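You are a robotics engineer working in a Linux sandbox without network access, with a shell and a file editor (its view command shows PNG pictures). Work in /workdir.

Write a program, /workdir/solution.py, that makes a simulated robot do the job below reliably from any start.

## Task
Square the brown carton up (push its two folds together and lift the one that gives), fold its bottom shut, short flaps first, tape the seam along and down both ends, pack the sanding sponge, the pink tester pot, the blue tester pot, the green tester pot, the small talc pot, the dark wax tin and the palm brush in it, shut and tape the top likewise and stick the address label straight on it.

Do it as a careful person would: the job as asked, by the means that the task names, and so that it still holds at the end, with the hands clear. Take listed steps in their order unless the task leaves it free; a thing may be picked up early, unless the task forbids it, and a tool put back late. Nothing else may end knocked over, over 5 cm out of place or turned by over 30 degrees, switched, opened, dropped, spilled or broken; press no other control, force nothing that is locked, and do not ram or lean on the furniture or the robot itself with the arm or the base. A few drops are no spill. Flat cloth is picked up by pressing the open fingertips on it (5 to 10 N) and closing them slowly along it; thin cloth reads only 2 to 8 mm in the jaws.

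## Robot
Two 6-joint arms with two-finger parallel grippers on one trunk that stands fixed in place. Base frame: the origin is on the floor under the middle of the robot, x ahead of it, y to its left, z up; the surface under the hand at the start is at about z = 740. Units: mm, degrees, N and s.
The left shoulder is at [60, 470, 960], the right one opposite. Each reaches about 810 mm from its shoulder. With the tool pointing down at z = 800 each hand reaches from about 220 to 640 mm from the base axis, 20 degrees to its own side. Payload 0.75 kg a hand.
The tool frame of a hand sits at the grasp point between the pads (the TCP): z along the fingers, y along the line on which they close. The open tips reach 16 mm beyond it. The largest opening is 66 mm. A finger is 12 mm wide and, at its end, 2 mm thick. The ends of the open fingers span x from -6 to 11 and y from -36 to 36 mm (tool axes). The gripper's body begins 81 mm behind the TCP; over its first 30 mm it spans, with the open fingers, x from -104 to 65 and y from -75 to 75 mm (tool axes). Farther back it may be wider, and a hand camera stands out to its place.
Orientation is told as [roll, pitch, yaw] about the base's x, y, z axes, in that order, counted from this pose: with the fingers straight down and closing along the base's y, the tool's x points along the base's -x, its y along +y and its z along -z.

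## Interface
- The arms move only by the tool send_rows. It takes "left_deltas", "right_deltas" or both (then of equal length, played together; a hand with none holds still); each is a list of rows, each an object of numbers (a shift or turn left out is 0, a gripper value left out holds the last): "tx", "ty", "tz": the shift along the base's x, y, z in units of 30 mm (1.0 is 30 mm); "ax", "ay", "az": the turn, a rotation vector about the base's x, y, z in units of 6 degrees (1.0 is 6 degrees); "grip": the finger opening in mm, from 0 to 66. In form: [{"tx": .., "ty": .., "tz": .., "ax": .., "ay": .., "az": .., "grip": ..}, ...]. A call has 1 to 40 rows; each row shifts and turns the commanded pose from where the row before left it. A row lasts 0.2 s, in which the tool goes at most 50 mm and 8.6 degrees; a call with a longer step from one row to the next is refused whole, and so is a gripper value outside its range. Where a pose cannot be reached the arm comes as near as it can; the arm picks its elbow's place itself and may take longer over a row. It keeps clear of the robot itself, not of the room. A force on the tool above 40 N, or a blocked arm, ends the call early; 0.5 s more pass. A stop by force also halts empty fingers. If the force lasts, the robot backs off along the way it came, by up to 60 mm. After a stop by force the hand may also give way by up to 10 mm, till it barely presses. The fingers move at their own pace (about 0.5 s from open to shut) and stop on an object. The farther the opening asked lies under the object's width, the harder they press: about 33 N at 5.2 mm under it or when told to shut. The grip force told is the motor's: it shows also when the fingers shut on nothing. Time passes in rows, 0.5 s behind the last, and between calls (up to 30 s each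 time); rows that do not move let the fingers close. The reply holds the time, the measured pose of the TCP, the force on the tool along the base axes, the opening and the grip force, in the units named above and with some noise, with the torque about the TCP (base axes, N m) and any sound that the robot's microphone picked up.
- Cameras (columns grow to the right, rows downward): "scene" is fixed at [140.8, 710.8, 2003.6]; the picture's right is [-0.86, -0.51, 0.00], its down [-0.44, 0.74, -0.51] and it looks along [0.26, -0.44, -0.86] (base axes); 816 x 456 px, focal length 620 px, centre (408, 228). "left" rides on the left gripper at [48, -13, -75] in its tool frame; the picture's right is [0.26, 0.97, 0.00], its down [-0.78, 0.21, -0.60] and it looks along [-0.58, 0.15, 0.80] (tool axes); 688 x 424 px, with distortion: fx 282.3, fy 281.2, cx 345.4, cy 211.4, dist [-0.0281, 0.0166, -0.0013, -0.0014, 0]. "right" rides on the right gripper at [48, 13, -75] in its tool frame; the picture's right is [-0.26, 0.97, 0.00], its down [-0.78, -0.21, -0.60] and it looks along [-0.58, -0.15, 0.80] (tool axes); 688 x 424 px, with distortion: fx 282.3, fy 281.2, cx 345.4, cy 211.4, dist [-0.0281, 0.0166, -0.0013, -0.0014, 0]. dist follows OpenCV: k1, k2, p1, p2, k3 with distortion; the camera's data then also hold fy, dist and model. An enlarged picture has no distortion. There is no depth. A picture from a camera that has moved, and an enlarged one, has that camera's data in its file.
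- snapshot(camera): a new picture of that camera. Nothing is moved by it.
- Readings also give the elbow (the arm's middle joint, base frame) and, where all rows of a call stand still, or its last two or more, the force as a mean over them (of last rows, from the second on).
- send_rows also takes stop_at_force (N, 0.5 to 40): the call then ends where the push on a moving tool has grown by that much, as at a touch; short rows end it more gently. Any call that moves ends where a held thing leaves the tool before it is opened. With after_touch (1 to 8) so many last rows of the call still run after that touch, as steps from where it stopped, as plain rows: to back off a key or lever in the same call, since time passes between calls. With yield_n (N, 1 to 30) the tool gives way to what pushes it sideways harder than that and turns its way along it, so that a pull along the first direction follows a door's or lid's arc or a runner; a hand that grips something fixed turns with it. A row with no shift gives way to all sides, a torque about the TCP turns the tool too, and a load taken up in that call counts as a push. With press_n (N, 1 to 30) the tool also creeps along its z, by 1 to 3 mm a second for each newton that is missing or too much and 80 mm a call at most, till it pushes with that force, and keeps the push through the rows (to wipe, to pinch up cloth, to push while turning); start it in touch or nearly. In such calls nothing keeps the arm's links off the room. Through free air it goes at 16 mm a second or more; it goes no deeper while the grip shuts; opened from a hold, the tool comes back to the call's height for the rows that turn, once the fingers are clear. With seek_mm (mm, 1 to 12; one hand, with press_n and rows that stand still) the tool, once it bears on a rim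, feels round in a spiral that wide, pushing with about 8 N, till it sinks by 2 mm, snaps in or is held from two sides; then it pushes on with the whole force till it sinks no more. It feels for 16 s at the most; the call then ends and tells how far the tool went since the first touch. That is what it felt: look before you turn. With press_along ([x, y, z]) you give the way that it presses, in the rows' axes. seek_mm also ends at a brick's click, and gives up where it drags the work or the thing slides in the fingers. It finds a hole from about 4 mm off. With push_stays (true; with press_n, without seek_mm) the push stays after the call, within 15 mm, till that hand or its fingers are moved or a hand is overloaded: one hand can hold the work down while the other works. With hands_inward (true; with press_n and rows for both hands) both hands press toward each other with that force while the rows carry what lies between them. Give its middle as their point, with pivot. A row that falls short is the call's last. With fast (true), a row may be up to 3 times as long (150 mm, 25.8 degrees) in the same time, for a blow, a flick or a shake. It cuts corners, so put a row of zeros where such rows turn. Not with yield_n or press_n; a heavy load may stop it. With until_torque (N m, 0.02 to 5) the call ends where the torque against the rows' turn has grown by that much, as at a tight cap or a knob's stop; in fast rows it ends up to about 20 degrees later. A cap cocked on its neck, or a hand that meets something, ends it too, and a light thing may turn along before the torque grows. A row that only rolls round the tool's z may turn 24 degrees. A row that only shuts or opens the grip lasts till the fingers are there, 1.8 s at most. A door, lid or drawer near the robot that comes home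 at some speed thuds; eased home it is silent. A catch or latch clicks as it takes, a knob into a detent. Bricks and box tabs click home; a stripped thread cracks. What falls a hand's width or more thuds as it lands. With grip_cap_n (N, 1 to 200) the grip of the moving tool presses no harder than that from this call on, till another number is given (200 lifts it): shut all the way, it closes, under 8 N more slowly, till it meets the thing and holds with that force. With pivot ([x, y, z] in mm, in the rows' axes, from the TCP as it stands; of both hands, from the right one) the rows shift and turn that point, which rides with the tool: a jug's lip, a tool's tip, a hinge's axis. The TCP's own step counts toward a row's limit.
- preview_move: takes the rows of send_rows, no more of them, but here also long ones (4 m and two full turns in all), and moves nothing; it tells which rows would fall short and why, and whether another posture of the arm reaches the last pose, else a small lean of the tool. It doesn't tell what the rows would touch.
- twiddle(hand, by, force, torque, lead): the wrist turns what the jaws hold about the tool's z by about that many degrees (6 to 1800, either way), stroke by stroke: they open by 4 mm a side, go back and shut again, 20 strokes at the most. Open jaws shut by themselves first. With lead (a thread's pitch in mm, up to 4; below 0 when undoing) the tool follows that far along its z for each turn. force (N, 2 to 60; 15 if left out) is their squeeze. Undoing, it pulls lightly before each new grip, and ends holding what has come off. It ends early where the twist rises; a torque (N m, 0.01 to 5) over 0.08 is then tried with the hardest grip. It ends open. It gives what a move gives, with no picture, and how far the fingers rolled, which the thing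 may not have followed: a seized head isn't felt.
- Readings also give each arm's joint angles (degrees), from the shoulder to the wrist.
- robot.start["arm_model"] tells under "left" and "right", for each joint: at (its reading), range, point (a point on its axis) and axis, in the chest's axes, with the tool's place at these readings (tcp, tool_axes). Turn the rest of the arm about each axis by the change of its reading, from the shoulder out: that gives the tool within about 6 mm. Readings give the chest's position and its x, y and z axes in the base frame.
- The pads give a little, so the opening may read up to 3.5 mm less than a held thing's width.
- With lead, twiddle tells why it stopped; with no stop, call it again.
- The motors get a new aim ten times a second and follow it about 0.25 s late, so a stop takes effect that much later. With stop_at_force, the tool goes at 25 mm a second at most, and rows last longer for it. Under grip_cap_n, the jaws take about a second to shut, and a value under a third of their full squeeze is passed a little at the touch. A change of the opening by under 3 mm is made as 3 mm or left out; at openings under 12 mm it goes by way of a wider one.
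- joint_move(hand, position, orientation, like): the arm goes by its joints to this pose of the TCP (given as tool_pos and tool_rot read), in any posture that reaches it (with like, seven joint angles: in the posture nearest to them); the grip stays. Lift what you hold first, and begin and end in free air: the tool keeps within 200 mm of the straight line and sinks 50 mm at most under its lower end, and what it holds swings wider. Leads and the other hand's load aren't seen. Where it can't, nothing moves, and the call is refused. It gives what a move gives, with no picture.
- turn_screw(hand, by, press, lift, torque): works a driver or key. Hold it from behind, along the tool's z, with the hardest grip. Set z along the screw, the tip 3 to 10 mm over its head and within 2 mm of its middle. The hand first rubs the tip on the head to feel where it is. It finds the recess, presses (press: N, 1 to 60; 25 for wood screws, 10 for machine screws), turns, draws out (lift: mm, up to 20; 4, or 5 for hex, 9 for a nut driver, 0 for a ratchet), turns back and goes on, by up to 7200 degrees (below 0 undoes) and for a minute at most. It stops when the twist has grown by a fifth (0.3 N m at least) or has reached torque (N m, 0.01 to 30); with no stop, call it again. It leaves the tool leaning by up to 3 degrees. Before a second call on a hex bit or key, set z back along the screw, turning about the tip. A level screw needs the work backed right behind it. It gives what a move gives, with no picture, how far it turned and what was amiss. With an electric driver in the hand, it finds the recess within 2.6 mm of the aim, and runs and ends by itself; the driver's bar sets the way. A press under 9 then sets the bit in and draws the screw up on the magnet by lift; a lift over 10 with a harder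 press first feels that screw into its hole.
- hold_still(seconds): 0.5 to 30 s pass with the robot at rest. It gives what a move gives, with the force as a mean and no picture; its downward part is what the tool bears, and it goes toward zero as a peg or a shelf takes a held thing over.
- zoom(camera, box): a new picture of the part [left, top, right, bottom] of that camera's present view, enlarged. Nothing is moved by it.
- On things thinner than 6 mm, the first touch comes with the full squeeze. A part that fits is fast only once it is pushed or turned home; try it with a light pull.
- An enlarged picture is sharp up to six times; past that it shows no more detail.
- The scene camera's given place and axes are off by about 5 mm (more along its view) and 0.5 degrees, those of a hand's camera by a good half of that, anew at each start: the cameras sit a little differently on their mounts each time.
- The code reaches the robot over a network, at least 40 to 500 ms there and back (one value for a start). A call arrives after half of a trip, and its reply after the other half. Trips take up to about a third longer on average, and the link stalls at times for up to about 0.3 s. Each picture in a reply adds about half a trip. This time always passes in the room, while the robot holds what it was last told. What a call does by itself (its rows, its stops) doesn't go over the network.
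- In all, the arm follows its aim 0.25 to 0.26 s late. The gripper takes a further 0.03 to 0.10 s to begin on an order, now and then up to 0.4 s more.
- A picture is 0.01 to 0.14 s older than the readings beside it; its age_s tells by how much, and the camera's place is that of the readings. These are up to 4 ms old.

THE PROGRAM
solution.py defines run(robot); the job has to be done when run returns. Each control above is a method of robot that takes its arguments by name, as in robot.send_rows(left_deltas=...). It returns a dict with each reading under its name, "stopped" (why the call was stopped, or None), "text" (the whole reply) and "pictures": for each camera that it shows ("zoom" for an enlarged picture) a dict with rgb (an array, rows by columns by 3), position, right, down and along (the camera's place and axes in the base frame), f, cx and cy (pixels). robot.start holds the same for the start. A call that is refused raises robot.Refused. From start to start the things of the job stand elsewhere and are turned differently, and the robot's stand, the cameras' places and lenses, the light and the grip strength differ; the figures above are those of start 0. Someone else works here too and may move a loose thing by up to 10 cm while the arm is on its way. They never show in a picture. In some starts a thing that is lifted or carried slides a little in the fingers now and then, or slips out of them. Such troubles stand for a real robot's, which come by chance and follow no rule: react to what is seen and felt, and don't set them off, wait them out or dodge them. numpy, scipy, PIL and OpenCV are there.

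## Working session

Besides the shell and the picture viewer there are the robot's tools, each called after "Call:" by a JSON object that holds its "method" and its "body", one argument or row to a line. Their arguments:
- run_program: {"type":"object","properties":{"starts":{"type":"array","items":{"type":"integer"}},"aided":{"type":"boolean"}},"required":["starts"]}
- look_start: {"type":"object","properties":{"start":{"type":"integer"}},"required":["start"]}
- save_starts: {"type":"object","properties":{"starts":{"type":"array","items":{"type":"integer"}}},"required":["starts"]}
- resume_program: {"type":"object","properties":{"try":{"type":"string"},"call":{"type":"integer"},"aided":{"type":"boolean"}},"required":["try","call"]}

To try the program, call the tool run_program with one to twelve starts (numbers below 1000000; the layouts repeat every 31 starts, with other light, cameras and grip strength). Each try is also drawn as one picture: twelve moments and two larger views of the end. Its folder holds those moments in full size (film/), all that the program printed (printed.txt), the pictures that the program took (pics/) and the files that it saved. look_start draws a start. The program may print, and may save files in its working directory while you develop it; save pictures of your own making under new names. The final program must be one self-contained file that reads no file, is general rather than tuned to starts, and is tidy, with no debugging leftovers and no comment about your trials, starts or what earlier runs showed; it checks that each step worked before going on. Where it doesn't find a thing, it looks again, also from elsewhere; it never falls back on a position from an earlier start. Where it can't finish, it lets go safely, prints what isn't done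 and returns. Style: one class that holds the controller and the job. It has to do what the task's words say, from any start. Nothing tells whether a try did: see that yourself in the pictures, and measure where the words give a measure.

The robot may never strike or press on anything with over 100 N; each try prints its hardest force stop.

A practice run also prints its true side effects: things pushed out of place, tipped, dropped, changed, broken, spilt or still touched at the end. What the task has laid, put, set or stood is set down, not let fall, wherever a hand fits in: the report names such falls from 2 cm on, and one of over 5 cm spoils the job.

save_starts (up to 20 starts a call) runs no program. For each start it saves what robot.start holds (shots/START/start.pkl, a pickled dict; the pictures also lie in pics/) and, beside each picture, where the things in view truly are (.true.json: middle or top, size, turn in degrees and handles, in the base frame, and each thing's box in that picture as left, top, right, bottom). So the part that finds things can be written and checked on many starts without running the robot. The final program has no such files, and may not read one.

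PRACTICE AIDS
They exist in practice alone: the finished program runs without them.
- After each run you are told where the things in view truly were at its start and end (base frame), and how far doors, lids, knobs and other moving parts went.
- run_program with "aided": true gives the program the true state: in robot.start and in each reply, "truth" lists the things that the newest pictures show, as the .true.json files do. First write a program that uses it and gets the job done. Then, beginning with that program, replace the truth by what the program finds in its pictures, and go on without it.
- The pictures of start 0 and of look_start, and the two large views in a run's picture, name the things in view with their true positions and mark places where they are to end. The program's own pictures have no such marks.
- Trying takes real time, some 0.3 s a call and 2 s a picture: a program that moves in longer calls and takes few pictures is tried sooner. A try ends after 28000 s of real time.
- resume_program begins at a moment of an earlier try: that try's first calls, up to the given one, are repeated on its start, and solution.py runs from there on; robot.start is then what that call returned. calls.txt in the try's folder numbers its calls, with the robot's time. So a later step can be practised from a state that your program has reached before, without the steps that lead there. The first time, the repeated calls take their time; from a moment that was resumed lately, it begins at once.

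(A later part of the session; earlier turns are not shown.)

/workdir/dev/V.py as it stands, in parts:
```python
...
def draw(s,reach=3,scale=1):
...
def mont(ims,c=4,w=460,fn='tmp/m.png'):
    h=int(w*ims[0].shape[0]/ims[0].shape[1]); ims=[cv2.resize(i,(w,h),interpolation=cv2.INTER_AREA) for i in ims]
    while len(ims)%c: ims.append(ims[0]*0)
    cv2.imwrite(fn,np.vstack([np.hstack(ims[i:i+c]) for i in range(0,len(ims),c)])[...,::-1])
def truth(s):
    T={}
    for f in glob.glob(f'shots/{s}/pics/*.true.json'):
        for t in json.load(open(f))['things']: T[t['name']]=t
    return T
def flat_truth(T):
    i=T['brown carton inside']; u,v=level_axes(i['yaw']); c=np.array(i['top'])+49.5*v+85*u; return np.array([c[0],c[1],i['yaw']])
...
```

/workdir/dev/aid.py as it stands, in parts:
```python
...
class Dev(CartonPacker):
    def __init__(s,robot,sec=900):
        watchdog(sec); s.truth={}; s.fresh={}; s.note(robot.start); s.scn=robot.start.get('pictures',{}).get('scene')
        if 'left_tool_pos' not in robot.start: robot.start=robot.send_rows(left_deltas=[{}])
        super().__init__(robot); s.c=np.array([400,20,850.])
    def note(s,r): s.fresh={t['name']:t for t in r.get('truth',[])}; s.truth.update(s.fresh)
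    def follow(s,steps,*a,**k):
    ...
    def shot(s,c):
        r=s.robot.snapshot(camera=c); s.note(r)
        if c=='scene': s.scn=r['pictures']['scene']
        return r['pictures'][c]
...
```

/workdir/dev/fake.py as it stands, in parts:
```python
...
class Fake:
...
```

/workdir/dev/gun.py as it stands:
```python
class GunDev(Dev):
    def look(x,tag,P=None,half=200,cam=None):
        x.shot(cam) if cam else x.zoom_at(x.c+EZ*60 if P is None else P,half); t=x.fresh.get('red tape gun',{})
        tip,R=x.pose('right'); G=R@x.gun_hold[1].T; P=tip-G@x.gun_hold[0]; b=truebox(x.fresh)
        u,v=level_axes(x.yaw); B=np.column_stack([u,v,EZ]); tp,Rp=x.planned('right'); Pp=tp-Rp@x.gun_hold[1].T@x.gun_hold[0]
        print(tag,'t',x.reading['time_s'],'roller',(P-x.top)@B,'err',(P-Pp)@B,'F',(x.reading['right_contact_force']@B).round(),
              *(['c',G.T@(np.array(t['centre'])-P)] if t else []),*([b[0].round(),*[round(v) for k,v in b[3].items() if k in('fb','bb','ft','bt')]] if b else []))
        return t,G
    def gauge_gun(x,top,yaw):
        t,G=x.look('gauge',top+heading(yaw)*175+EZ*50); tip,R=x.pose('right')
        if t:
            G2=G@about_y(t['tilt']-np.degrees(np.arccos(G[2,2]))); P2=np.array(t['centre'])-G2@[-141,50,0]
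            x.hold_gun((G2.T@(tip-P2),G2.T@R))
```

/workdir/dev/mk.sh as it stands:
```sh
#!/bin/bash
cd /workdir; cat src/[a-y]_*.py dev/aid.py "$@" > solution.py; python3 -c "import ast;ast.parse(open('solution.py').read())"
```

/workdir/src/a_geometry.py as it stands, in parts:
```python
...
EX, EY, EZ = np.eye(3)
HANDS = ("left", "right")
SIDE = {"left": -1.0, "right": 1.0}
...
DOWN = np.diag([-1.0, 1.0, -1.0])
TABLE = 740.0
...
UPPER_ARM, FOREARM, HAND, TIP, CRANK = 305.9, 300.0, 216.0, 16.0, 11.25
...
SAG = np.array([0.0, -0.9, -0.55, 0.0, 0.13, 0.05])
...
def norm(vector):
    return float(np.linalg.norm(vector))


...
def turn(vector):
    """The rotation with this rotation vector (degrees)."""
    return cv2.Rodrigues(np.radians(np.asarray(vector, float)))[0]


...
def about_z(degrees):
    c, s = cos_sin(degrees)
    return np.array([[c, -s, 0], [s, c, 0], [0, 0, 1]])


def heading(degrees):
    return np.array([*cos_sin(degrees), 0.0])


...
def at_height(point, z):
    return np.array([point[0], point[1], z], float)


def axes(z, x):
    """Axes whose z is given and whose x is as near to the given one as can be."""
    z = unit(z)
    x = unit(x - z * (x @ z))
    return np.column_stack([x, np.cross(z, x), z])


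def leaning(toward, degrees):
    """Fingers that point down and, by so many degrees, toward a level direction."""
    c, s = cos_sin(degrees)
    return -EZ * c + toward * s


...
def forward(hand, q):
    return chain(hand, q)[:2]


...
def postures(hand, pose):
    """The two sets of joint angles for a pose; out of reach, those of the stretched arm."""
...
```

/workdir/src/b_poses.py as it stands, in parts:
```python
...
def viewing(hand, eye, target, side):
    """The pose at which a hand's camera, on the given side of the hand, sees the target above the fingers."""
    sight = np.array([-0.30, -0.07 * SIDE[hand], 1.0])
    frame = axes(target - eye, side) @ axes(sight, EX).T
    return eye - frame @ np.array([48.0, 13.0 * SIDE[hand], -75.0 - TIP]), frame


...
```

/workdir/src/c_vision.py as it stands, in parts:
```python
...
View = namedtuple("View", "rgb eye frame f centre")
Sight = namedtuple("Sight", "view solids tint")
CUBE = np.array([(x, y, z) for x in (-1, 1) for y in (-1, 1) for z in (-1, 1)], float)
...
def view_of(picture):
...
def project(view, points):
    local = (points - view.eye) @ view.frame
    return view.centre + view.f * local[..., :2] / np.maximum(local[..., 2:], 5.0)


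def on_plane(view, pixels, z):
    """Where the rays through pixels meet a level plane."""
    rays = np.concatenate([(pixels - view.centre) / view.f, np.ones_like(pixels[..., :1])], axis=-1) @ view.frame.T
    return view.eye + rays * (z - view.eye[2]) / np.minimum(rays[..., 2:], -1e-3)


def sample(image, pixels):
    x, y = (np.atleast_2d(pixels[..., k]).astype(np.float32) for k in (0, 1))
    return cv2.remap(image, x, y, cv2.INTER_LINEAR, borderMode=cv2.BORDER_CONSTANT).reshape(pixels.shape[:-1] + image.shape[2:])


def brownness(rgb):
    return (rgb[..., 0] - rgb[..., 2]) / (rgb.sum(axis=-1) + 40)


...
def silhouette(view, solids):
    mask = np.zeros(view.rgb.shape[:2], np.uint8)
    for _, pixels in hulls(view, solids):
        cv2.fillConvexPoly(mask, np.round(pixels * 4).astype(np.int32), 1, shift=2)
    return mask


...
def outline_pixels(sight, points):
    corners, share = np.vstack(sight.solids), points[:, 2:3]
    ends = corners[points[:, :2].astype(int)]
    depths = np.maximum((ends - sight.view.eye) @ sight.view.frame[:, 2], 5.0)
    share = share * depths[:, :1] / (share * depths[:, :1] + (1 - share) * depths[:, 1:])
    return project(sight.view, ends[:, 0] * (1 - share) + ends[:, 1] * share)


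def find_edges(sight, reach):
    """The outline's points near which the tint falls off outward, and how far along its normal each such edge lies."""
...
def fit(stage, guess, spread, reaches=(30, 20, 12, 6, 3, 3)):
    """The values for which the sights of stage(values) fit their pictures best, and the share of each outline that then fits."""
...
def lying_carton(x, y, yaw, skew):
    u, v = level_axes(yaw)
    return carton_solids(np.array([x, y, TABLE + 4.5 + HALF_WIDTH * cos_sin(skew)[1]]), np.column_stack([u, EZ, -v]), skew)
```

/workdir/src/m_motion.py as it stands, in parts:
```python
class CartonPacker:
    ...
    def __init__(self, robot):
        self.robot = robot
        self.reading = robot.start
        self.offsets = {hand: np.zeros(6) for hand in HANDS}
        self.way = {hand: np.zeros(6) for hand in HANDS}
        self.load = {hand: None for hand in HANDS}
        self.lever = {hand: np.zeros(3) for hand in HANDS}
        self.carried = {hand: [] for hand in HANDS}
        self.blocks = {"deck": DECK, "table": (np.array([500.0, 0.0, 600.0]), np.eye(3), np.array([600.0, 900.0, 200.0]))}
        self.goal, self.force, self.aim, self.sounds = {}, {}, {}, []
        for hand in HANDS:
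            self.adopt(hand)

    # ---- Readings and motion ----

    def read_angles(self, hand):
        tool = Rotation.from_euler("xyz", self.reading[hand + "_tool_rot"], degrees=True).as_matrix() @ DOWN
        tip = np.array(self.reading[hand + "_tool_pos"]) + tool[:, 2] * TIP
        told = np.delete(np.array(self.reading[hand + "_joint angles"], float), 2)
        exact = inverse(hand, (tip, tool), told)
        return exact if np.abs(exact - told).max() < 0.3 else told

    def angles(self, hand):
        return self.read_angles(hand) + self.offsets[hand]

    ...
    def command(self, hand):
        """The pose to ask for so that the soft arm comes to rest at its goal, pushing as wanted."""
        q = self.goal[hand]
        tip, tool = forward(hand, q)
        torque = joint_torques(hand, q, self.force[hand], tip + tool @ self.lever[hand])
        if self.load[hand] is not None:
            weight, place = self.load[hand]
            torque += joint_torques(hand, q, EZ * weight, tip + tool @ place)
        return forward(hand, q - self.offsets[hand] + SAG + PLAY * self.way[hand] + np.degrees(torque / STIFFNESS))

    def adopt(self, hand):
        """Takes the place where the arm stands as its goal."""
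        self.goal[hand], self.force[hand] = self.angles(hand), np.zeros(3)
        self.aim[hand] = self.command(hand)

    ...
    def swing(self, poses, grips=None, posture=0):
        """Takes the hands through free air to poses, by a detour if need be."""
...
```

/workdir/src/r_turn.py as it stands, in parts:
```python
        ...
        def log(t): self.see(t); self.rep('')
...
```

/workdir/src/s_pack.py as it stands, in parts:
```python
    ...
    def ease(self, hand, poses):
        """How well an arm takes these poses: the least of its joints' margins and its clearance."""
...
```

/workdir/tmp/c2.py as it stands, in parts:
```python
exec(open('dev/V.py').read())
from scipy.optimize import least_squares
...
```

View /workdir/tmp/m.png

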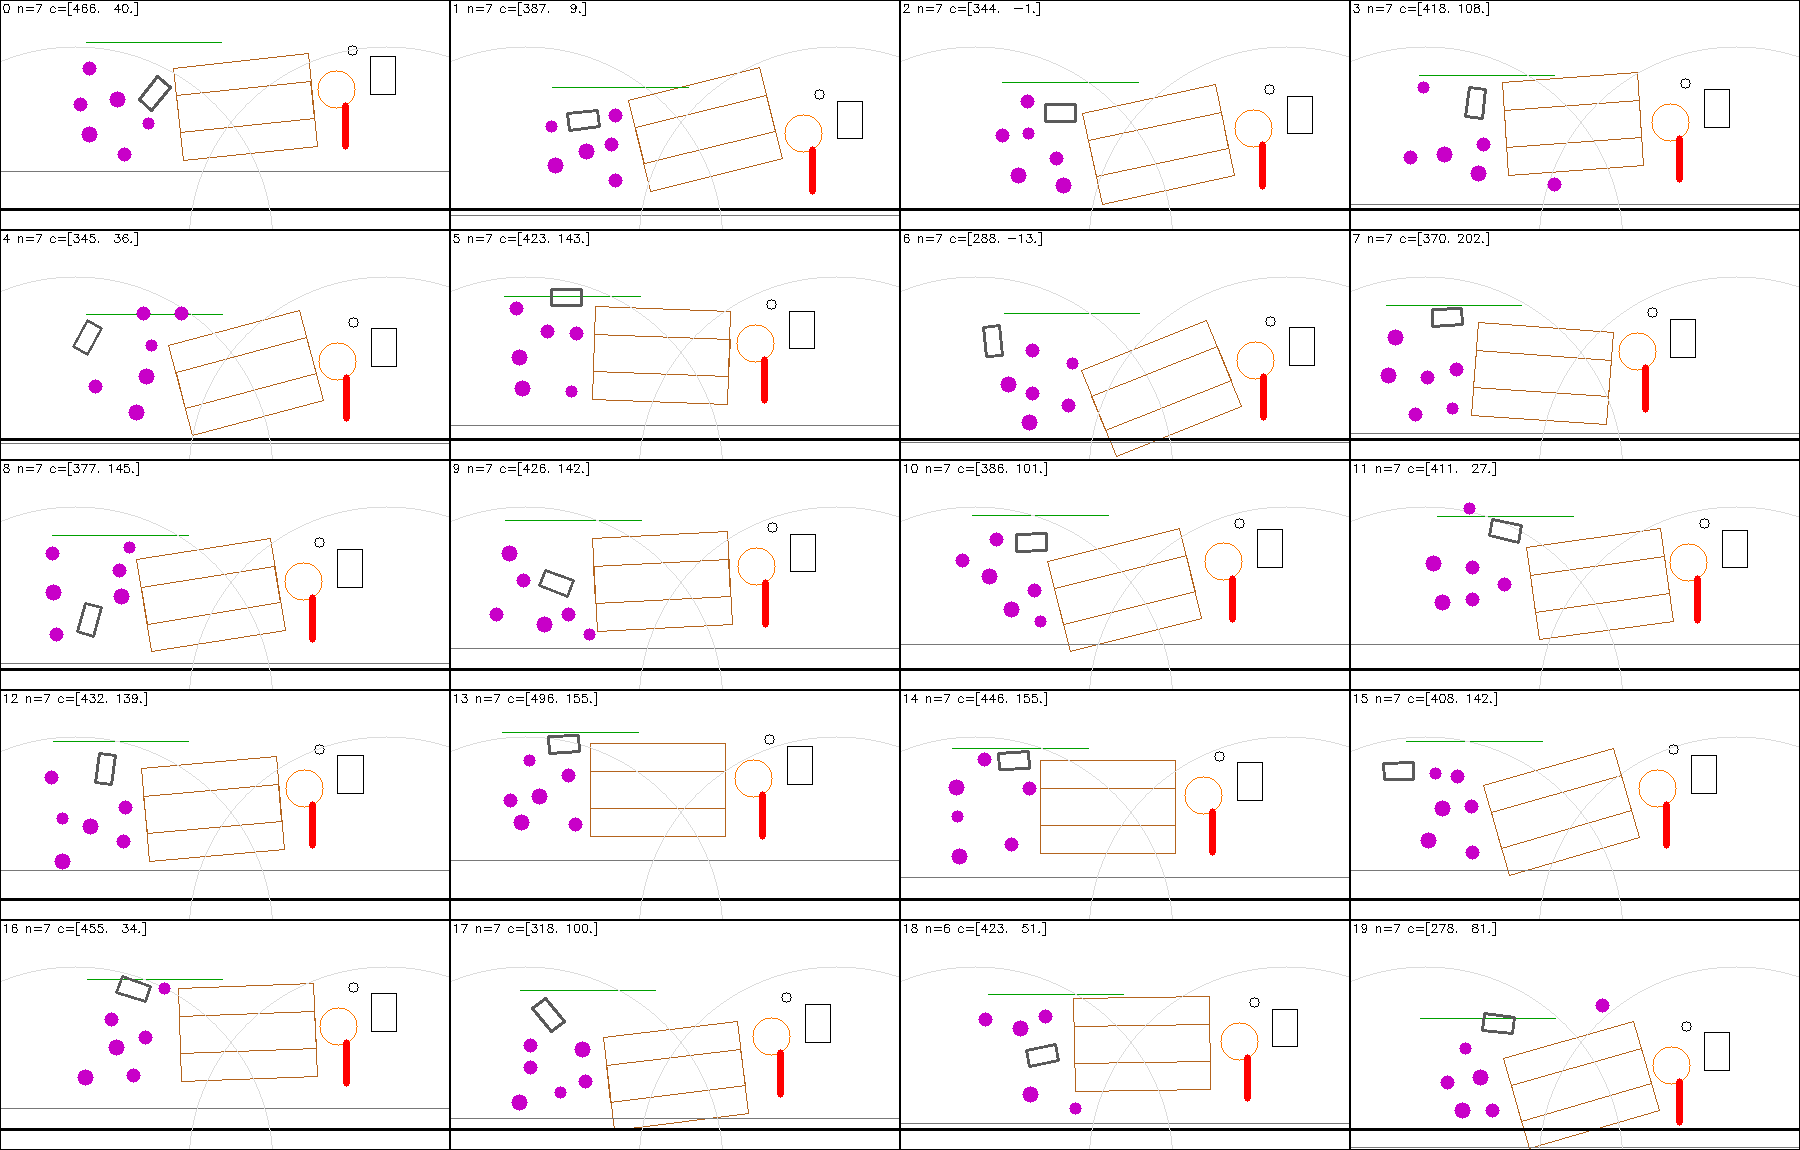

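```bash
cd /workdir; cat >> src/c_vision.py <<'E'


def seek(sights, evidence, height, radius, step):
    """The level shift of the solids at which they best cover what the evidence speaks for, and its score (up to 1)."""
    grid = np.arange(-radius, radius + 1, step)
    shifts = np.array([(x, y, 0.0) for x in grid for y in grid])
    total, weight = np.zeros(len(shifts)), np.full(len(shifts), 0.3)
    for view, solids, _ in sights:
        mask = silhouette(view, solids)
        if mask.sum() < 30:
            continue
        width = 2 * int(np.clip(np.sqrt(mask.sum()) / 6, 2, 30)) + 1
        image = np.dstack([evidence(view.rgb), np.ones(mask.shape)]).astype(np.float32)
        for region, sign in ((mask, 1), (cv2.dilate(mask, np.ones((width, width), np.uint8)) - mask, -1)):
            pixels = np.argwhere(region)[:, ::-1]
            points = on_plane(view, pixels[np.random.default_rng(0).integers(len(pixels), size=200)], height) if len(pixels) else None
            if points is not None:
                seen = sample(image, project(view, points + shifts[:, None])).mean(axis=1)
                total += sign * seen[:, 0]
                weight += seen[:, 1] * (sign > 0)
    scores = total / weight
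    return shifts[np.argmax(scores)], scores.max()


def looks_brown(rgb):
    return np.clip((brownness(rgb) - 0.09) / 0.07, 0, 1)


def corrected(shot, errors):
    """A shot's view from where its camera truly was; errors are the camera's shift and turn, then those of the arm's joints."""
    view = shot.view
    if shot.camera == "scene":
        return view._replace(eye=view.eye + errors[:3], frame=turn(errors[3:]) @ view.frame)
    (tip, tool), (true_tip, true_tool) = (forward(shot.camera, shot.angles + by) for by in (0, errors[6:]))
    return view._replace(eye=true_tip + true_tool @ (tool.T @ (view.eye - tip) + errors[:3]),
                         frame=true_tool @ turn(errors[3:6]) @ tool.T @ view.frame)
E
sed -i 's/^Sight = namedtuple("Sight", "view solids tint")/Shot = namedtuple("Shot", "camera view angles")\nSight = namedtuple("Sight", "view solids tint")/' src/c_vision.py
cat > src/n_look.py <<'E'

    # ---- Looking ----

    def shoot(self, camera, middle=None, half=330.0):
        """A picture by a hand's camera or the scene camera, the latter enlarged to the part around a middle."""
        if middle is None:
            reply = self.robot.snapshot(camera=camera)
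        else:
            whole = self.overview.view
            size = np.array(whole.rgb.shape[1::-1])
            part = size * min(2 * half * whole.f / norm(middle - whole.eye) / size[1], 1)
            corner = np.clip(project(whole, middle) - part / 2, 0, size - part)
            reply = self.robot.zoom(camera=camera, box=[int(k) for k in (*corner, *(corner + part))])
        picture, = reply["pictures"].values()
        return Shot(camera, view_of(picture), None if camera == "scene" else self.read_angles(camera, reply))

    def view(self, camera, *part):
        return corrected(self.shoot(camera, *part), self.errors[camera])

    def park(self, *hands):
        self.swing({hand: (np.array([300.0, -SIDE[hand] * 500, 1090.0]), axes(leaning(EX, 15), EX)) for hand in hands}, dict.fromkeys(hands, 66))

    def viewpoints(self, hand, target, count):
        """Poses from which a hand's camera sees the target, in postures as unlike each other as can be."""
        eyes = [np.array([x, -SIDE[hand] * y, z]) for x in (270, 340, 410) for y in (0, 100, 200, 300) for z in (1030, 1110)]
        poses = [viewing(hand, eye, target, heading(side)) for eye in eyes for side in range(0, 360, 45) if norm((eye - target)[:2]) < 300]
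        poses = [pose for pose in poses if self.ease(hand, [pose]) > 30 and postures(hand, pose)[0][4] > 30]
        angles = np.array([postures(hand, pose)[0] for pose in poses]) * [2, 2, 1, 1, 1, 0.5]
        chosen = [np.argmin(np.linalg.norm(angles - angles.mean(axis=0), axis=1))]
        while len(chosen) < count:
            chosen.append(np.argmax(np.linalg.norm(angles[:, None] - angles[chosen], axis=2).min(axis=1)))
        return [poses[k] for k in sorted(chosen, key=lambda k: angles[k, 5])]

    def find_flat_carton(self):
        view = self.view("scene")
        middle = np.array([390.0, 0.0, TABLE])
        shift, _, yaw = max(((*seek([Sight(view, lying_carton(*middle[:2], yaw, 2), None)], looks_brown, TABLE, 240, 15), yaw)
                             for yaw in range(-120, -49, 10)), key=lambda found: found[1])
        view = self.view("scene", middle + shift)
        place, share = fit(lambda p: [Sight(view, lying_carton(*p, 2), brownness)], [*(middle + shift)[:2], yaw], [20, 20, 8])
        return place if share[0] > 0.25 else None

    def calibrate(self, place):
        """Finds the errors of joints and cameras from pictures of the flat carton; gives the views, or None if they don't agree."""
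        middle = at_height(place, TABLE)
        shots = [self.shoot("scene", middle)]
        for hand in HANDS:
            for pose in self.viewpoints(hand, middle, 7):
                self.swing({hand: pose})
                shots.append(self.shoot(hand))
            self.park(hand)
        shots.append(self.shoot("scene", middle))

        def errors(values):
            return dict(zip(("scene", *HANDS), np.split(values[3:], [6, 18])))

        def stage(values):
            solids = lying_carton(*values[:3], 2)
            return [Sight(corrected(shot, errors(values)[shot.camera]), solids, brownness) for shot in shots]

        arm = [2.0] * 3 + [0.3] * 3 + [1.0, 0.6, 0.7, 3.0, 2.0, 2.0]
        values, shares = fit(stage, [*place] + [0] * 30, [15, 15, 3] + [5] * 3 + [0.5] * 3 + arm * 2, (60, 50, 40, 30, 20, 12, 6, 3, 3))
        self.log('calibration', values, shares); self.shots = shots
        if np.sort(shares)[2] < 0.25:
            return None
        for hand in HANDS:
            self.goal[hand] = self.goal[hand] + errors(values)[hand][6:] - self.errors[hand][6:]
        self.errors = errors(values)
        return [sight.view for sight in stage(values)]
E
python3 - <<'E'
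s=open('src/m_motion.py').read()
s=s.replace('''        self.offsets = {hand: np.zeros(6) for hand in HANDS}
''','''        self.errors = {"scene": np.zeros(6), "left": np.zeros(12), "right": np.zeros(12)}
''').replace('''    def read_angles(self, hand):
        tool = Rotation.from_euler("xyz", self.reading[hand + "_tool_rot"], degrees=True).as_matrix() @ DOWN
        tip = np.array(self.reading[hand + "_tool_pos"]) + tool[:, 2] * TIP
        told = np.delete(np.array(self.reading[hand + "_joint angles"], float), 2)''','''    def read_angles(self, hand, reply):
        reading = reply if hand + "_tool_pos" in reply else self.reading
        tool = Rotation.from_euler("xyz", reading[hand + "_tool_rot"], degrees=True).as_matrix() @ DOWN
        tip = np.array(reading[hand + "_tool_pos"]) + tool[:, 2] * TIP
        told = np.delete(np.array(reading[hand + "_joint angles"], float), 2)''').replace("self.read_angles(hand) + self.offsets[hand]","self.read_angles(hand, self.reading) + self.errors[hand][6:]").replace("q - self.offsets[hand] + SAG","q - self.errors[hand][6:] + SAG")
s=s.replace('''        for hand in HANDS:
            self.adopt(hand)

    # ---- R''','''        for hand in HANDS:
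            self.adopt(hand)
        self.overview = self.shoot("scene")

    # ---- R''')
open('src/m_motion.py','w').write(s)
s=open('dev/aid.py').read()
s=s.replace('''    def note(s,r)''','''    def log(s,*a): print(*a)
    def note(s,r)''').replace('''        super().__init__(robot); s.c''','''        for k in('snapshot','zoom'): setattr(robot,k,(lambda f:lambda **a:(lambda r:(s.note(r),r)[1])(f(**a)))(getattr(robot,k)))
        super().__init__(robot); s.c''')
open('dev/aid.py','w').write(s)
E
cat > dev/e.py <<'E'
def run(robot):
    x=GunDev(robot,1500); x.blocks['back']=(np.array([900.,0,740]),np.eye(3),np.array([400,900,290.]))
    x.park(*HANDS); p=x.find_flat_carton(); print('flat',p)
    t0=time.process_time(); V=x.calibrate(p); print(V is not None,time.process_time()-t0,x.reading['time_s']); more=[]
    for h,eye,tg in (('left',(340,330,1100),(420,300,740)),('left',(340,500,1100),(420,480,740)),('right',(340,-300,1080),(450,-320,760))):
        x.swing({h:viewing(h,np.array(eye,float),np.array(tg,float),EX)}); more.append(x.shoot(h))
    x.park(*HANDS); more.append(x.shoot('scene',np.array([420,380,740.]),280)); more.append(x.shoot('scene',np.array([450,-330,760.]),200)); more.append(x.shoot('scene'))
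    f=lambda s:(s.camera,tuple(s.view._replace(rgb=s.view.rgb.round().astype(np.uint8))),s.angles)
    pickle.dump(dict(shots=[f(s) for s in x.shots],more=[f(s) for s in more],errors=x.errors,truth=x.truth,p=p),open('d.pkl','wb'))
E
dev/mk.sh dev/gun.py dev/e.py; python3 - <<'E'
exec(open('dev/fake.py').read())
class D(Dev):
    def shoot(*a): return None
f=Fake([]); f.snapshot=f.zoom=None
x=D(f,60); x.blocks['back']=(np.array([900.,0,740]),np.eye(3),np.array([400,900,290.])); x.park(*HANDS); print(x.goal)
for tg in ((300,-100,740),(500,70,740)):
  for h in HANDS:
    t=time.time()
    for p in x.viewpoints(h,np.array(tg,float),7): print(h,p[0].round(),postures(h,p)[0].round())
    print(time.time()-t)
E
```

```text
{'left': array([ -9.3, -32.1, 112. ,   2.4,  85.3, 170.9]), 'right': array([ -9.3, -32.1, 112. ,   2.4,  85.3, 170.9])}
left [ 258.   59. 1016.] [  66.   -6.  113.   -7.   33. -146.]
left [361.  43. 959.] [  46.   18.   88.   26.   55. -146.]
left [ 258.  -33. 1012.] [ 75.  25.  64. -18.  76. -99.]
left [298.  37. 953.] [51. 18. 89. 28. 62. -3.]
left [370.  61. 943.] [ 35.  20.  98.  60.  55. 103.]
left [ 271.   69. 1011.] [ 53.  -6. 116.  36.  33. 119.]
left [ 374.   -6. 1013.] [ 46.  31.  57.  30.  77. 139.]
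0.03177952766418457
right [ 262. -109.  927.] [  69.    4.  111.  -20.   50. -145.]
right [ 258. -245. 1023.] [  50.  -32.  130.   -2.   51. -124.]
right [260. -27. 930.] [  77.   40.   58.  -27.   99. -106.]
right [ 298. -159.  939.] [ 45.   8. 101.  15.  71.  -5.]
right [ 271. -269. 1011.] [ 15. -30. 137.  48.  60.  84.]
right [321. -51. 942.] [ 57.  32.  63.   2.  89. 147.]
right [ 274. -120.  928.] [ 58.   1. 114.   1.  46. 148.]
0.061928749084472656
left [ 411.  240. 1026.] [  30.  -12.  116.   11.   39. -147.]
left [ 307.  179. 1015.] [  64.  -21.  134.  -54.   31. -126.]
left [316.  15. 939.] [ 81.  36.  75. -57.  82. -89.]
left [388. 145. 957.] [ 52.   9. 100. -20.  54. -29.]
left [380. 258. 944.] [ 10.  -5. 140.  88.  45.  19.]
left [ 375.  188. 1013.] [ 35. -12. 121.  27.  33. 101.]
left [432.  42. 938.] [ 55.  32.  66. -16.  67. 149.]
0.06003999710083008
right [ 308.    6. 1014.] [  77.   14.   91.  -50.   51. -129.]
right [ 410. -134. 1030.] [  43.   -2.  105.    2.   36. -128.]
right [314. -64. 943.] [  71.    6.  127. -106.   32.  -64.]
right [385. -36. 962.] [ 59.  22.  80. -18.  57. -27.]
right [ 451.  -66. 1021.] [36. 31. 54. 26. 81. 35.]
right [ 426. -157. 1017.] [ 24.   3. 110.  62.  46.  72.]
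right [ 375.   -2. 1012.] [ 59.  16.  84. -11.  44. 149.]
0.03718996047973633
```

```bash
cd /workdir; sed -i 's/axes(leaning(EX, 15), EX)) for hand in hands}/axes(leaning(EX, 15), -EX)) for hand in hands}/' src/n_look.py; sed -i 's/np.array(tg,float),EX)/np.array(tg,float),-EX)/' dev/e.py; dev/mk.sh dev/gun.py dev/e.py
```

```text
(no output)
```

Call:
{"method": "run_program", "body": {
  "starts": [1,6,9,13],
  "aided": true
}}

```text
start 1: the program ran to its end; ended at 125 s after 87 calls; force stops 0; side effects: none; picture: runs/077_start1/film.png
truly, at the start (base frame, mm): brown carton middle [387.0, 10.0, 742.0], turned -76.0 degrees; sanding sponge middle [436.0, 295.0, 752.0], turned -83.0 degrees; brown carton inside top [339.0, -3.0, 828.0], turned -76.0 degrees; pink tester pot middle [253.0, 197.0, 762.0], turned 72.0 degrees; blue tester pot middle [363.0, 210.0, 762.0], turned 90.0 degrees; green tester pot middle [450.0, 200.0, 762.0], turned 109.0 degrees; small talc pot middle [298.0, 379.0, 762.0], turned 119.0 degrees; dark wax tin middle [340.0, 287.0, 753.0], turned -59.0 degrees; palm brush middle [417.0, 392.0, 761.0], turned 173.0 degrees; address label middle [436.0, -512.0, 815.0], turned -93.0 degrees; brown carton left wall middle [378.0, 44.0, 749.0], turned to 2.0 degrees (shut 90.0, open 0.0); brown carton left bottom flap middle [286.0, 20.0, 749.0], turned to 0.0 degrees (shut 90.0, open 0.0); brown carton front bottom flap middle [291.0, -15.0, 742.0], turned to 0.0 degrees (shut 90.0, open 0.0); brown carton left top flap middle [470.0, 67.0, 749.0], turned to 0.0 degrees (shut 90.0, open 0.0); brown carton front top flap middle [483.0, 34.0, 742.0], turned to 0.0 degrees (shut 90.0, open 0.0); cross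 rail middle [412.0, 474.0, 746.0], turned 0.0 degrees
truly, at the end (base frame, mm): brown carton middle [387.0, 10.0, 742.0], turned -76.0 degrees; sanding sponge middle [436.0, 295.0, 752.0], turned -83.0 degrees; brown carton inside top [339.0, -3.0, 828.0], turned -76.0 degrees; pink tester pot middle [253.0, 197.0, 762.0], turned 72.0 degrees; blue tester pot middle [363.0, 210.0, 762.0], turned 90.0 degrees; green tester pot middle [450.0, 200.0, 762.0], turned 109.0 degrees; small talc pot middle [298.0, 379.0, 762.0], turned 119.0 degrees; dark wax tin middle [340.0, 287.0, 753.0], turned -59.0 degrees; palm brush middle [417.0, 392.0, 761.0], turned 173.0 degrees; address label middle [436.0, -512.0, 815.0], turned -93.0 degrees; rose apron middle [305.0, 640.0, 766.0], turned -90.0 degrees; label feeder middle [462.0, -513.0, 777.0], turned -93.0 degrees; rose apron middle [375.0, 640.0, 766.0], turned -90.0 degrees; cross rail middle [412.0, 474.0, 746.0], turned 0.0 degrees; cross rail middle [412.0, 530.0, 746.0], turned 0.0 degrees; red tape gun middle [410.0, -376.0, 769.0], turned 2.0 degrees
truly, parts that move: brown carton left wall turns from 90 (shut) to 0 (open) degrees: 2 at the start, 2 to 2 on the way, 2 at the end; brown carton left bottom flap turns from 90 (shut) to 0 (open) degrees: 0 at the start, 0 to 0 on the way, 0 at the end; brown carton front bottom flap turns from 90 (shut) to 0 (open) degrees: 0 at the start, 0 to 0 on the way, 0 at the end; brown carton left top flap turns from 90 (shut) to 0 (open) degrees: 0 at the start, 0 to 0 on the way, 0 at the end; brown carton front top flap turns from 90 (shut) to 0 (open) degrees: 0 at the start, 0 to 0 on the way, 0 at the end; brown carton back wall turns from 90 (shut) to 0 (open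) degrees: 178 at the start, 178 to 178 on the way, 178 at the end; brown carton back bottom flap turns from 90 (shut) to 0 (open) degrees: 0 at the start, 0 to 0 on the way, 0 at the end; brown carton back top flap turns from 90 (shut) to 0 (open) degrees: 0 at the start, 0 to 0 on the way, 0 at the end
flat [408.6 -73.3 -75.8]
calibration [412.9 -71.  -75.6  10.   -4.9  -8.9   0.    0.2   0.2  -3.3  -0.1  -0.9  -0.4  -0.    0.   -1.   -0.5   0.5   2.1  -1.2   0.7   0.6  -0.1  -5.5   0.1  -0.    0.    0.3   0.2  -0.1  -0.5  -2.3   0.2] [0.7 0.3 0.5 0.5 0.6 0.5 0.3 0.3 0.2 0.3 0.6 0.5 0.4 0.5 0.4 0.7]
True 1.641492383 107.5

start 6: the program crashed; ended at 9 s after 6 calls; force stops 0; side effects: none; picture: runs/077_start6/film.png
truly, at the start (base frame, mm): sanding sponge middle [463.0, 418.0, 752.0], turned 6.0 degrees; brown carton inside top [242.0, -32.0, 828.0], turned -68.0 degrees; pink tester pot middle [306.0, 299.0, 762.0], turned 102.0 degrees; blue tester pot middle [436.0, 298.0, 762.0], turned -174.0 degrees; green tester pot middle [267.0, 189.0, 762.0], turned -129.0 degrees; small talc pot middle [331.0, 371.0, 762.0], turned 175.0 degrees; dark wax tin middle [218.0, 309.0, 753.0], turned -44.0 degrees; palm brush middle [396.0, 178.0, 761.0], turned -45.0 degrees; address label middle [447.0, -517.0, 815.0], turned -94.0 degrees; brown carton left top flap middle [362.0, 55.0, 749.0], turned to 0.0 degrees (shut 90.0, open 0.0); brown carton front top flap middle [379.0, 24.0, 742.0], turned to 0.0 degrees (shut 90.0, open 0.0); brown carton left wall middle [274.0, 19.0, 749.0], turned to 2.0 degrees (shut 90.0, open 0.0); brown carton left bottom flap middle [186.0, -17.0, 749.0], turned to 0.0 degrees (shut 90.0, open 0.0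); brown carton back top flap middle [444.0, -133.0, 752.0], turned to 0.0 degrees (shut 90.0, open 0.0); brown carton back wall middle [353.0, -170.0, 752.0], turned to 178.0 degrees (shut 90.0, open 0.0); cross rail middle [362.0, 474.0, 746.0], turned 0.0 degrees
truly, at the end (base frame, mm): sanding sponge middle [463.0, 418.0, 752.0], turned 6.0 degrees; pink tester pot middle [306.0, 299.0, 762.0], turned 102.0 degrees; blue tester pot middle [436.0, 298.0, 762.0], turned -174.0 degrees; green tester pot middle [267.0, 189.0, 762.0], turned -129.0 degrees; small talc pot middle [331.0, 371.0, 762.0], turned 175.0 degrees; dark wax tin middle [218.0, 309.0, 753.0], turned -44.0 degrees; palm brush middle [396.0, 178.0, 761.0], turned -45.0 degrees; address label middle [447.0, -517.0, 815.0], turned -94.0 degrees; cross rail middle [362.0, 474.0, 746.0], turned 0.0 degrees; cross rail middle [362.0, 530.0, 746.0], turned 0.0 degrees; rose apron middle [325.0, 640.0, 766.0], turned -90.0 degrees; rose apron middle [255.0, 640.0, 766.0], turned -90.0 degrees; red tape gun middle [360.0, -376.0, 769.0], turned 2.0 degrees; label feeder middle [473.0, -519.0, 777.0], turned -94.0 degrees; rose apron middle [395.0, 640.0, 766.0], turned -90.0 degrees; drying board middle [362.0, 640.0, 747.0], turned -90.0 degrees
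truly, parts that move: brown carton left top flap turns from 90 (shut) to 0 (open) degrees: 0 at the start, 0 to 0 on the way, 0 at the end; brown carton front top flap turns from 90 (shut) to 0 (open) degrees: 0 at the start, 0 to 0 on the way, 0 at the end; brown carton left wall turns from 90 (shut) to 0 (open) degrees: 2 at the start, 2 to 2 on the way, 2 at the end; brown carton left bottom flap turns from 90 (shut) to 0 (open) degrees: 0 at the start, 0 to 0 on the way, 0 at the end; brown carton back top flap turns from 90 (shut) to 0 (open) degrees: 0 at the start, 0 to 0 on the way, 0 at the end; brown carton back wall turns from 90 (shut) to 0 (open) degrees: 178 at the start, 178 to 178 on the way, 178 at the end
flat None
Traceback (most recent call last):
  File "solution.py", line 1282, in run
    t0=time.process_time(); V=x.calibrate(p); print(V is not None,time.process_time()-t0,x.reading['time_s']); more=[]
                              ~~~~~~~~~~~^^^
  File "solution.py", line 722, in calibrate
    middle = at_height(place, TABLE)
  File "solution.py", line 73, in at_height
    return np.array([point[0], point[1], z], float)
                     ~~~~~^^^
TypeError: 'NoneType' object is not subscriptable

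start 9: the program ran to its end; ended at 119 s after 82 calls; force stops 0; side effects: none; picture: runs/077_start9/film.png
truly, at the start (base frame, mm): brown carton middle [427.0, 141.0, 742.0], turned -87.0 degrees; sanding sponge middle [427.0, 377.0, 752.0], turned 69.0 degrees; brown carton inside top [377.0, 139.0, 828.0], turned -87.0 degrees; pink tester pot middle [332.0, 340.0, 762.0], turned -96.0 degrees; blue tester pot middle [435.0, 478.0, 762.0], turned 137.0 degrees; green tester pot middle [331.0, 558.0, 762.0], turned 155.0 degrees; small talc pot middle [517.0, 519.0, 762.0], turned -69.0 degrees; dark wax tin middle [302.0, 414.0, 753.0], turned -56.0 degrees; palm brush middle [270.0, 278.0, 761.0], turned 70.0 degrees; address label middle [518.0, -369.0, 815.0], turned -87.0 degrees; brown carton back bottom flap middle [337.0, -34.0, 752.0], turned to 0.0 degrees (shut 90.0, open 0.0); brown carton front bottom flap middle [328.0, 136.0, 742.0], turned to 0.0 degrees (shut 90.0, open 0.0); brown carton left bottom flap middle [330.0, 171.0, 749.0], turned to 0.0 degrees (shut 90.0, open 0.0); brown carton back wall middle [436.0, -28.0, 752.0], turned to 178.0 degrees (shut 90.0, open 0.0); brown carton left wall middle [425.0, 176.0, 749.0], turned to 2.0 degrees (shut 90.0, open 0.0); brown carton back top flap middle [534.0, -23.0, 752.0], turned to 0.0 degrees (shut 90.0, open 0.0)
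truly, at the end (base frame, mm): brown carton middle [427.0, 141.0, 742.0], turned -87.0 degrees; sanding sponge middle [427.0, 377.0, 752.0], turned 69.0 degrees; brown carton inside top [377.0, 139.0, 828.0], turned -87.0 degrees; pink tester pot middle [332.0, 340.0, 762.0], turned -96.0 degrees; blue tester pot middle [435.0, 478.0, 762.0], turned 137.0 degrees; green tester pot middle [331.0, 558.0, 762.0], turned 155.0 degrees; small talc pot middle [517.0, 519.0, 762.0], turned -69.0 degrees; dark wax tin middle [302.0, 414.0, 753.0], turned -56.0 degrees; palm brush middle [270.0, 278.0, 761.0], turned 70.0 degrees; address label middle [518.0, -369.0, 815.0], turned -87.0 degrees; cross rail middle [462.0, 624.0, 746.0], turned 0.0 degrees; label feeder middle [544.0, -368.0, 777.0], turned -87.0 degrees; cross rail middle [462.0, 680.0, 746.0], turned 0.0 degrees
truly, parts that move: brown carton back bottom flap turns from 90 (shut) to 0 (open) degrees: 0 at the start, 0 to 0 on the way, 0 at the end; brown carton front bottom flap turns from 90 (shut) to 0 (open) degrees: 0 at the start, 0 to 0 on the way, 0 at the end; brown carton left bottom flap turns from 90 (shut) to 0 (open) degrees: 0 at the start, 0 to 0 on the way, 0 at the end; brown carton back wall turns from 90 (shut) to 0 (open) degrees: 178 at the start, 178 to 178 on the way, 178 at the end; brown carton left wall turns from 90 (shut) to 0 (open) degrees: 2 at the start, 2 to 2 on the way, 2 at the end; brown carton back top flap turns from 90 (shut) to 0 (open) degrees: 0 at the start, 0 to 0 on the way, 0 at the end; brown carton left top flap turns from 90 (shut) to 0 (open) degrees: 0 at the start, 0 to 0 on the way, 0 at the end; brown carton front top flap turns from 90 (shut) to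 0 (open) degrees: 0 at the start, 0 to 0 on the way, 0 at the end
flat [425.4  68.6 -87.8]
calibration [419.9  60.2 -87.2  -1.   -6.2  -4.7  -0.4   0.4   0.    3.2  -0.3  -1.9  -0.2  -0.1  -0.    1.6   0.1   0.1  -4.5   2.2   0.2  -0.2   0.9   2.4  -0.2  -0.2   0.    0.4  -0.1  -0.    0.3   1.8   1.2] [0.5 0.5 0.4 0.5 0.6 0.5 0.5 0.5 0.3 0.5 0.4 0.4 0.5 0.4 0.5 0.5]
True 1.649511575 102.0

start 13: the program ran to its end; ended at 129 s after 80 calls; force stops 0; side effects: none; picture: runs/077_start13/film.png
truly, at the start (base frame, mm): brown carton middle [497.0, 155.0, 742.0], turned -90.0 degrees; sanding sponge middle [635.0, 355.0, 752.0], turned -87.0 degrees; brown carton inside top [447.0, 155.0, 828.0], turned -90.0 degrees; pink tester pot middle [465.0, 517.0, 762.0], turned -90.0 degrees; blue tester pot middle [392.0, 321.0, 762.0], turned -49.0 degrees; green tester pot middle [542.0, 340.0, 762.0], turned -78.0 degrees; small talc pot middle [397.0, 482.0, 762.0], turned 75.0 degrees; dark wax tin middle [477.0, 430.0, 753.0], turned -98.0 degrees; palm brush middle [585.0, 459.0, 761.0], turned -68.0 degrees; address label middle [572.0, -360.0, 815.0], turned -90.0 degrees; brown carton back bottom flap middle [398.0, -15.0, 752.0], turned to 0.0 degrees (shut 90.0, open 0.0); brown carton front bottom flap middle [398.0, 155.0, 742.0], turned to 0.0 degrees (shut 90.0, open 0.0); brown carton left bottom flap middle [402.0, 190.0, 749.0], turned to 0.0 degrees (shut 90.0, open 0.0); brown carton back wall middle [497.0, -15.0, 752.0], turned to 178.0 degrees (shut 90.0, open 0.0); cross rail middle [512.0, 624.0, 746.0], turned 0.0 degrees; brown carton left wall middle [497.0, 190.0, 749.0], turned to 2.0 degrees (shut 90.0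, open 0.0)
truly, at the end (base frame, mm): brown carton middle [497.0, 155.0, 742.0], turned -90.0 degrees; sanding sponge middle [635.0, 355.0, 752.0], turned -87.0 degrees; brown carton inside top [447.0, 155.0, 828.0], turned -90.0 degrees; pink tester pot middle [465.0, 517.0, 762.0], turned -90.0 degrees; blue tester pot middle [392.0, 321.0, 762.0], turned -49.0 degrees; green tester pot middle [542.0, 340.0, 762.0], turned -78.0 degrees; small talc pot middle [397.0, 482.0, 762.0], turned 75.0 degrees; dark wax tin middle [477.0, 430.0, 753.0], turned -98.0 degrees; palm brush middle [585.0, 459.0, 761.0], turned -68.0 degrees; address label middle [572.0, -360.0, 815.0], turned -90.0 degrees; cross rail middle [512.0, 624.0, 746.0], turned 0.0 degrees
truly, parts that move: brown carton back bottom flap turns from 90 (shut) to 0 (open) degrees: 0 at the start, 0 to 0 on the way, 0 at the end; brown carton front bottom flap turns from 90 (shut) to 0 (open) degrees: 0 at the start, 0 to 0 on the way, 0 at the end; brown carton left bottom flap turns from 90 (shut) to 0 (open) degrees: 0 at the start, 0 to 0 on the way, 0 at the end; brown carton back wall turns from 90 (shut) to 0 (open) degrees: 178 at the start, 178 to 178 on the way, 178 at the end; brown carton left wall turns from 90 (shut) to 0 (open) degrees: 2 at the start, 2 to 2 on the way, 2 at the end; brown carton left top flap turns from 90 (shut) to 0 (open) degrees: 0 at the start, 0 to 0 on the way, 0 at the end; brown carton front top flap turns from 90 (shut) to 0 (open) degrees: 0 at the start, 0 to 0 on the way, 0 at the end; brown carton back top flap turns from 90 (shut) to 0 (open) degrees: 0 at the start, 0 to 0 on the way, 0 at the end
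flat [511.1  71.  -90.4]
calibration [494.9  69.  -90.4   0.4   1.5  -2.8  -0.1   0.5  -0.5  -0.1   2.5  -0.8  -0.3  -0.    0.    0.    0.4  -0.3   0.5  -0.4  -2.9  -3.6  -0.4  -0.8   0.2  -0.2  -0.   -0.7  -0.1   0.1   1.7   0.2   0.1] [0.5 0.4 0.4 0.5 0.5 0.5 0.7 0.6 0.5 0.4 0.5 0.5 0.3 0.5 0.6 0.5]
True 1.7098830139999999 112.1
```

```bash
cd /workdir; cat >> dev/V.py <<'E'
def load(run,S):
    d=pickle.load(open(glob.glob(f'runs/{run}_start{S}/d.pkl')[0],'rb'))
    for k in('shots','more'): d[k]=[Shot(c,View(v[0].astype(np.float32),*v[1:]),a) for c,v,a in d[k]]
    d['views']=[corrected(s,d['errors'][s.camera]) for s in d['shots']+d['more']]
    return d
E
cat > tmp/c3.py <<'E'
exec(open('dev/V.py').read())
for S in (1,9,13):
    d=load('077',S); shots=d['shots']; ft=flat_truth(truth(S)); E=d['errors']
    for extra in (0,1):
        def stage(x):
            er=dict(zip(("scene", *HANDS), np.split(x[3:33], [6, 18])))
            sol=np.array(lying_carton(0,0,0,2)); sol=sol*[1+x[33]/205,1+x[34]/140,1]+[0,0,x[35]]; sol=sol@about_z(x[2]).T+[x[0],x[1],0]
            return [Sight(corrected(s,er[s.camera])._replace(f=s.view.f*(1+x[36+('scene','left','right').index(s.camera)]/100)),list(sol),brownness) for s in shots]
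        arm = [2.0] * 3 + [0.3] * 3 + [1.0, 0.6, 0.7, 3.0, 2.0, 2.0]
        x,sh=fit(stage,[*d['p']]+[0]*36,[15,15,3]+[5]*3+[.5]*3+arm*2+[[1e-3]*6,[3,3,3,1e-3,1e-3,1e-3]][extra],(60,50,40,30,20,12,6,3,3))
        r=np.concatenate([(outline_pixels(s,p)*p[:,3:]).sum(1)-seen for s in stage(x) for p,seen in [find_edges(s,3)]])
        print(S,'err',x[:3]-ft,'size',x[33:],'scene',x[3:9],'rms %.2f mean %.2f'%(r.std(),r.mean()),len(r),'q1',x[15],x[27])
s=stage(x); ims=[draw(s[0]),draw(s[3]),draw(s[9])]
ims+=[cv2.imread(f)[...,::-1] for f in sorted(glob.glob('runs/077_start6/pics/*.png'))[-2:]]+[d['views'][-3].rgb.astype(np.uint8)]
mont(ims,3,640)
E
python3 tmp/c3.py
```

```text
1 err [5.14 2.53 0.5 ] size [-0.  0.  0.  0.  0. -0.] scene [ 9.48 -5.55 -9.12  0.03  0.18  0.21] rms 0.60 mean -0.06 1346 q1 -0.9471387696259206 0.36585577289367227
1 err [7.54 1.54 0.39] size [ 0.26  1.4  -1.89  0.   -0.   -0.  ] scene [ 6.65 -5.53 -4.91  0.21  0.05  0.16] rms 0.57 mean 0.04 1437 q1 -0.9571427929276904 0.14703799781906562
9 err [-11.58   3.29  -0.24] size [-0.  0. -0.  0. -0.  0.] scene [ 0.03 -6.92 -2.04 -0.27  0.52  0.01] rms 0.56 mean -0.06 1307 q1 1.6289959828445686 0.4094403859923345
9 err [-9.78  4.15 -0.08] size [ 0.41  1.21 -0.86  0.   -0.    0.  ] scene [-1.3  -2.39 -0.99 -0.28  0.36 -0.  ] rms 0.62 mean -0.09 1388 q1 1.451196422755559 0.4157783102204881
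13 err [-0.56 -1.14 -0.23] size [-0.  0.  0.  0.  0.  0.] scene [ 0.33  0.85 -2.92 -0.2   0.57 -0.21] rms 0.65 mean -0.03 1424 q1 -0.026459271651870897 -0.7889584415186215
13 err [ 1.88  0.01 -0.43] size [ 0.2   1.23 -1.83 -0.   -0.    0.  ] scene [-2.35  3.27  2.57 -0.04  0.38 -0.3 ] rms 0.54 mean -0.07 1567 q1 -0.17036650902516412 -0.8052304244193426
```

View /workdir/tmp/m.png

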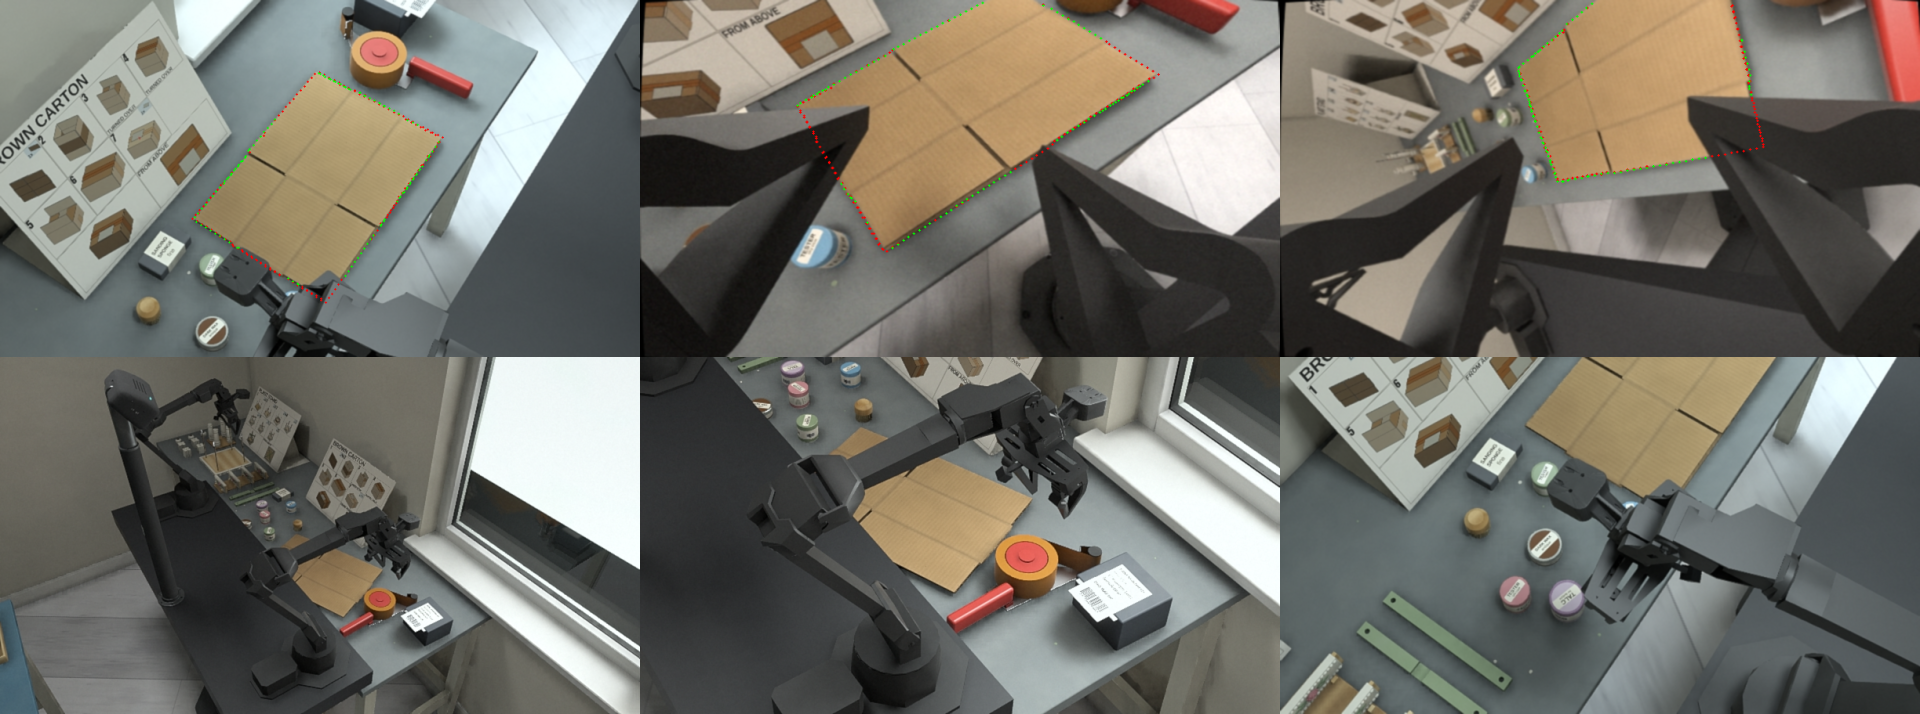

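```bash
cd /workdir; python3 - <<'E'
exec(open('dev/V.py').read())
ims=[]
for S in (1,9,13):
    d=load('077',S); ims+=[v.rgb.astype(np.uint8) for v in d['views'][-6:-3]]
    print({k:{a:b for a,b in t.items() if a in('centre','size','yaw','tilt','foot_top_z')} for k,t in d['truth'].items() if any(w in k for w in('leaflet','feeder','gun'))})
mont(ims,3,640)
E
```

```text
{'label feeder': {'centre': [462.0, -513.0, 777.0], 'size': [120.0, 118.0, 75.0], 'yaw': -93.0, 'tilt': 0, 'foot_top_z': [740.0, 815.0]}, 'red tape gun': {'centre': [410.0, -376.0, 769.0], 'size': [307.0, 125.0, 58.0], 'yaw': 2.0, 'tilt': 0, 'foot_top_z': [740.0, 798.0]}, 'carton leaflet': {'centre': [680.0, 174.0, 873.0], 'size': [420.0, 193.0, 265.0], 'yaw': -90.0, 'tilt': 0, 'foot_top_z': [740.0, 1005.0]}}
{'label feeder': {'centre': [544.0, -368.0, 777.0], 'size': [120.0, 118.0, 75.0], 'yaw': -87.0, 'tilt': 0, 'foot_top_z': [740.0, 815.0]}, 'carton leaflet': {'centre': [735.0, 327.0, 873.0], 'size': [420.0, 193.0, 265.0], 'yaw': -94.0, 'tilt': 0, 'foot_top_z': [740.0, 1005.0]}, 'red tape gun': {'centre': [460.0, -226.0, 769.0], 'size': [307.0, 125.0, 58.0], 'yaw': 2.0, 'tilt': 0, 'foot_top_z': [740.0, 798.0]}}
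{'red tape gun': {'centre': [511.0, -226.0, 769.0], 'size': [307.0, 125.0, 58.0], 'yaw': 2.0, 'tilt': 0, 'foot_top_z': [740.0, 798.0]}, 'label feeder': {'centre': [598.0, -360.0, 777.0], 'size': [120.0, 118.0, 75.0], 'yaw': -90.0, 'tilt': 0, 'foot_top_z': [740.0, 815.0]}}
```

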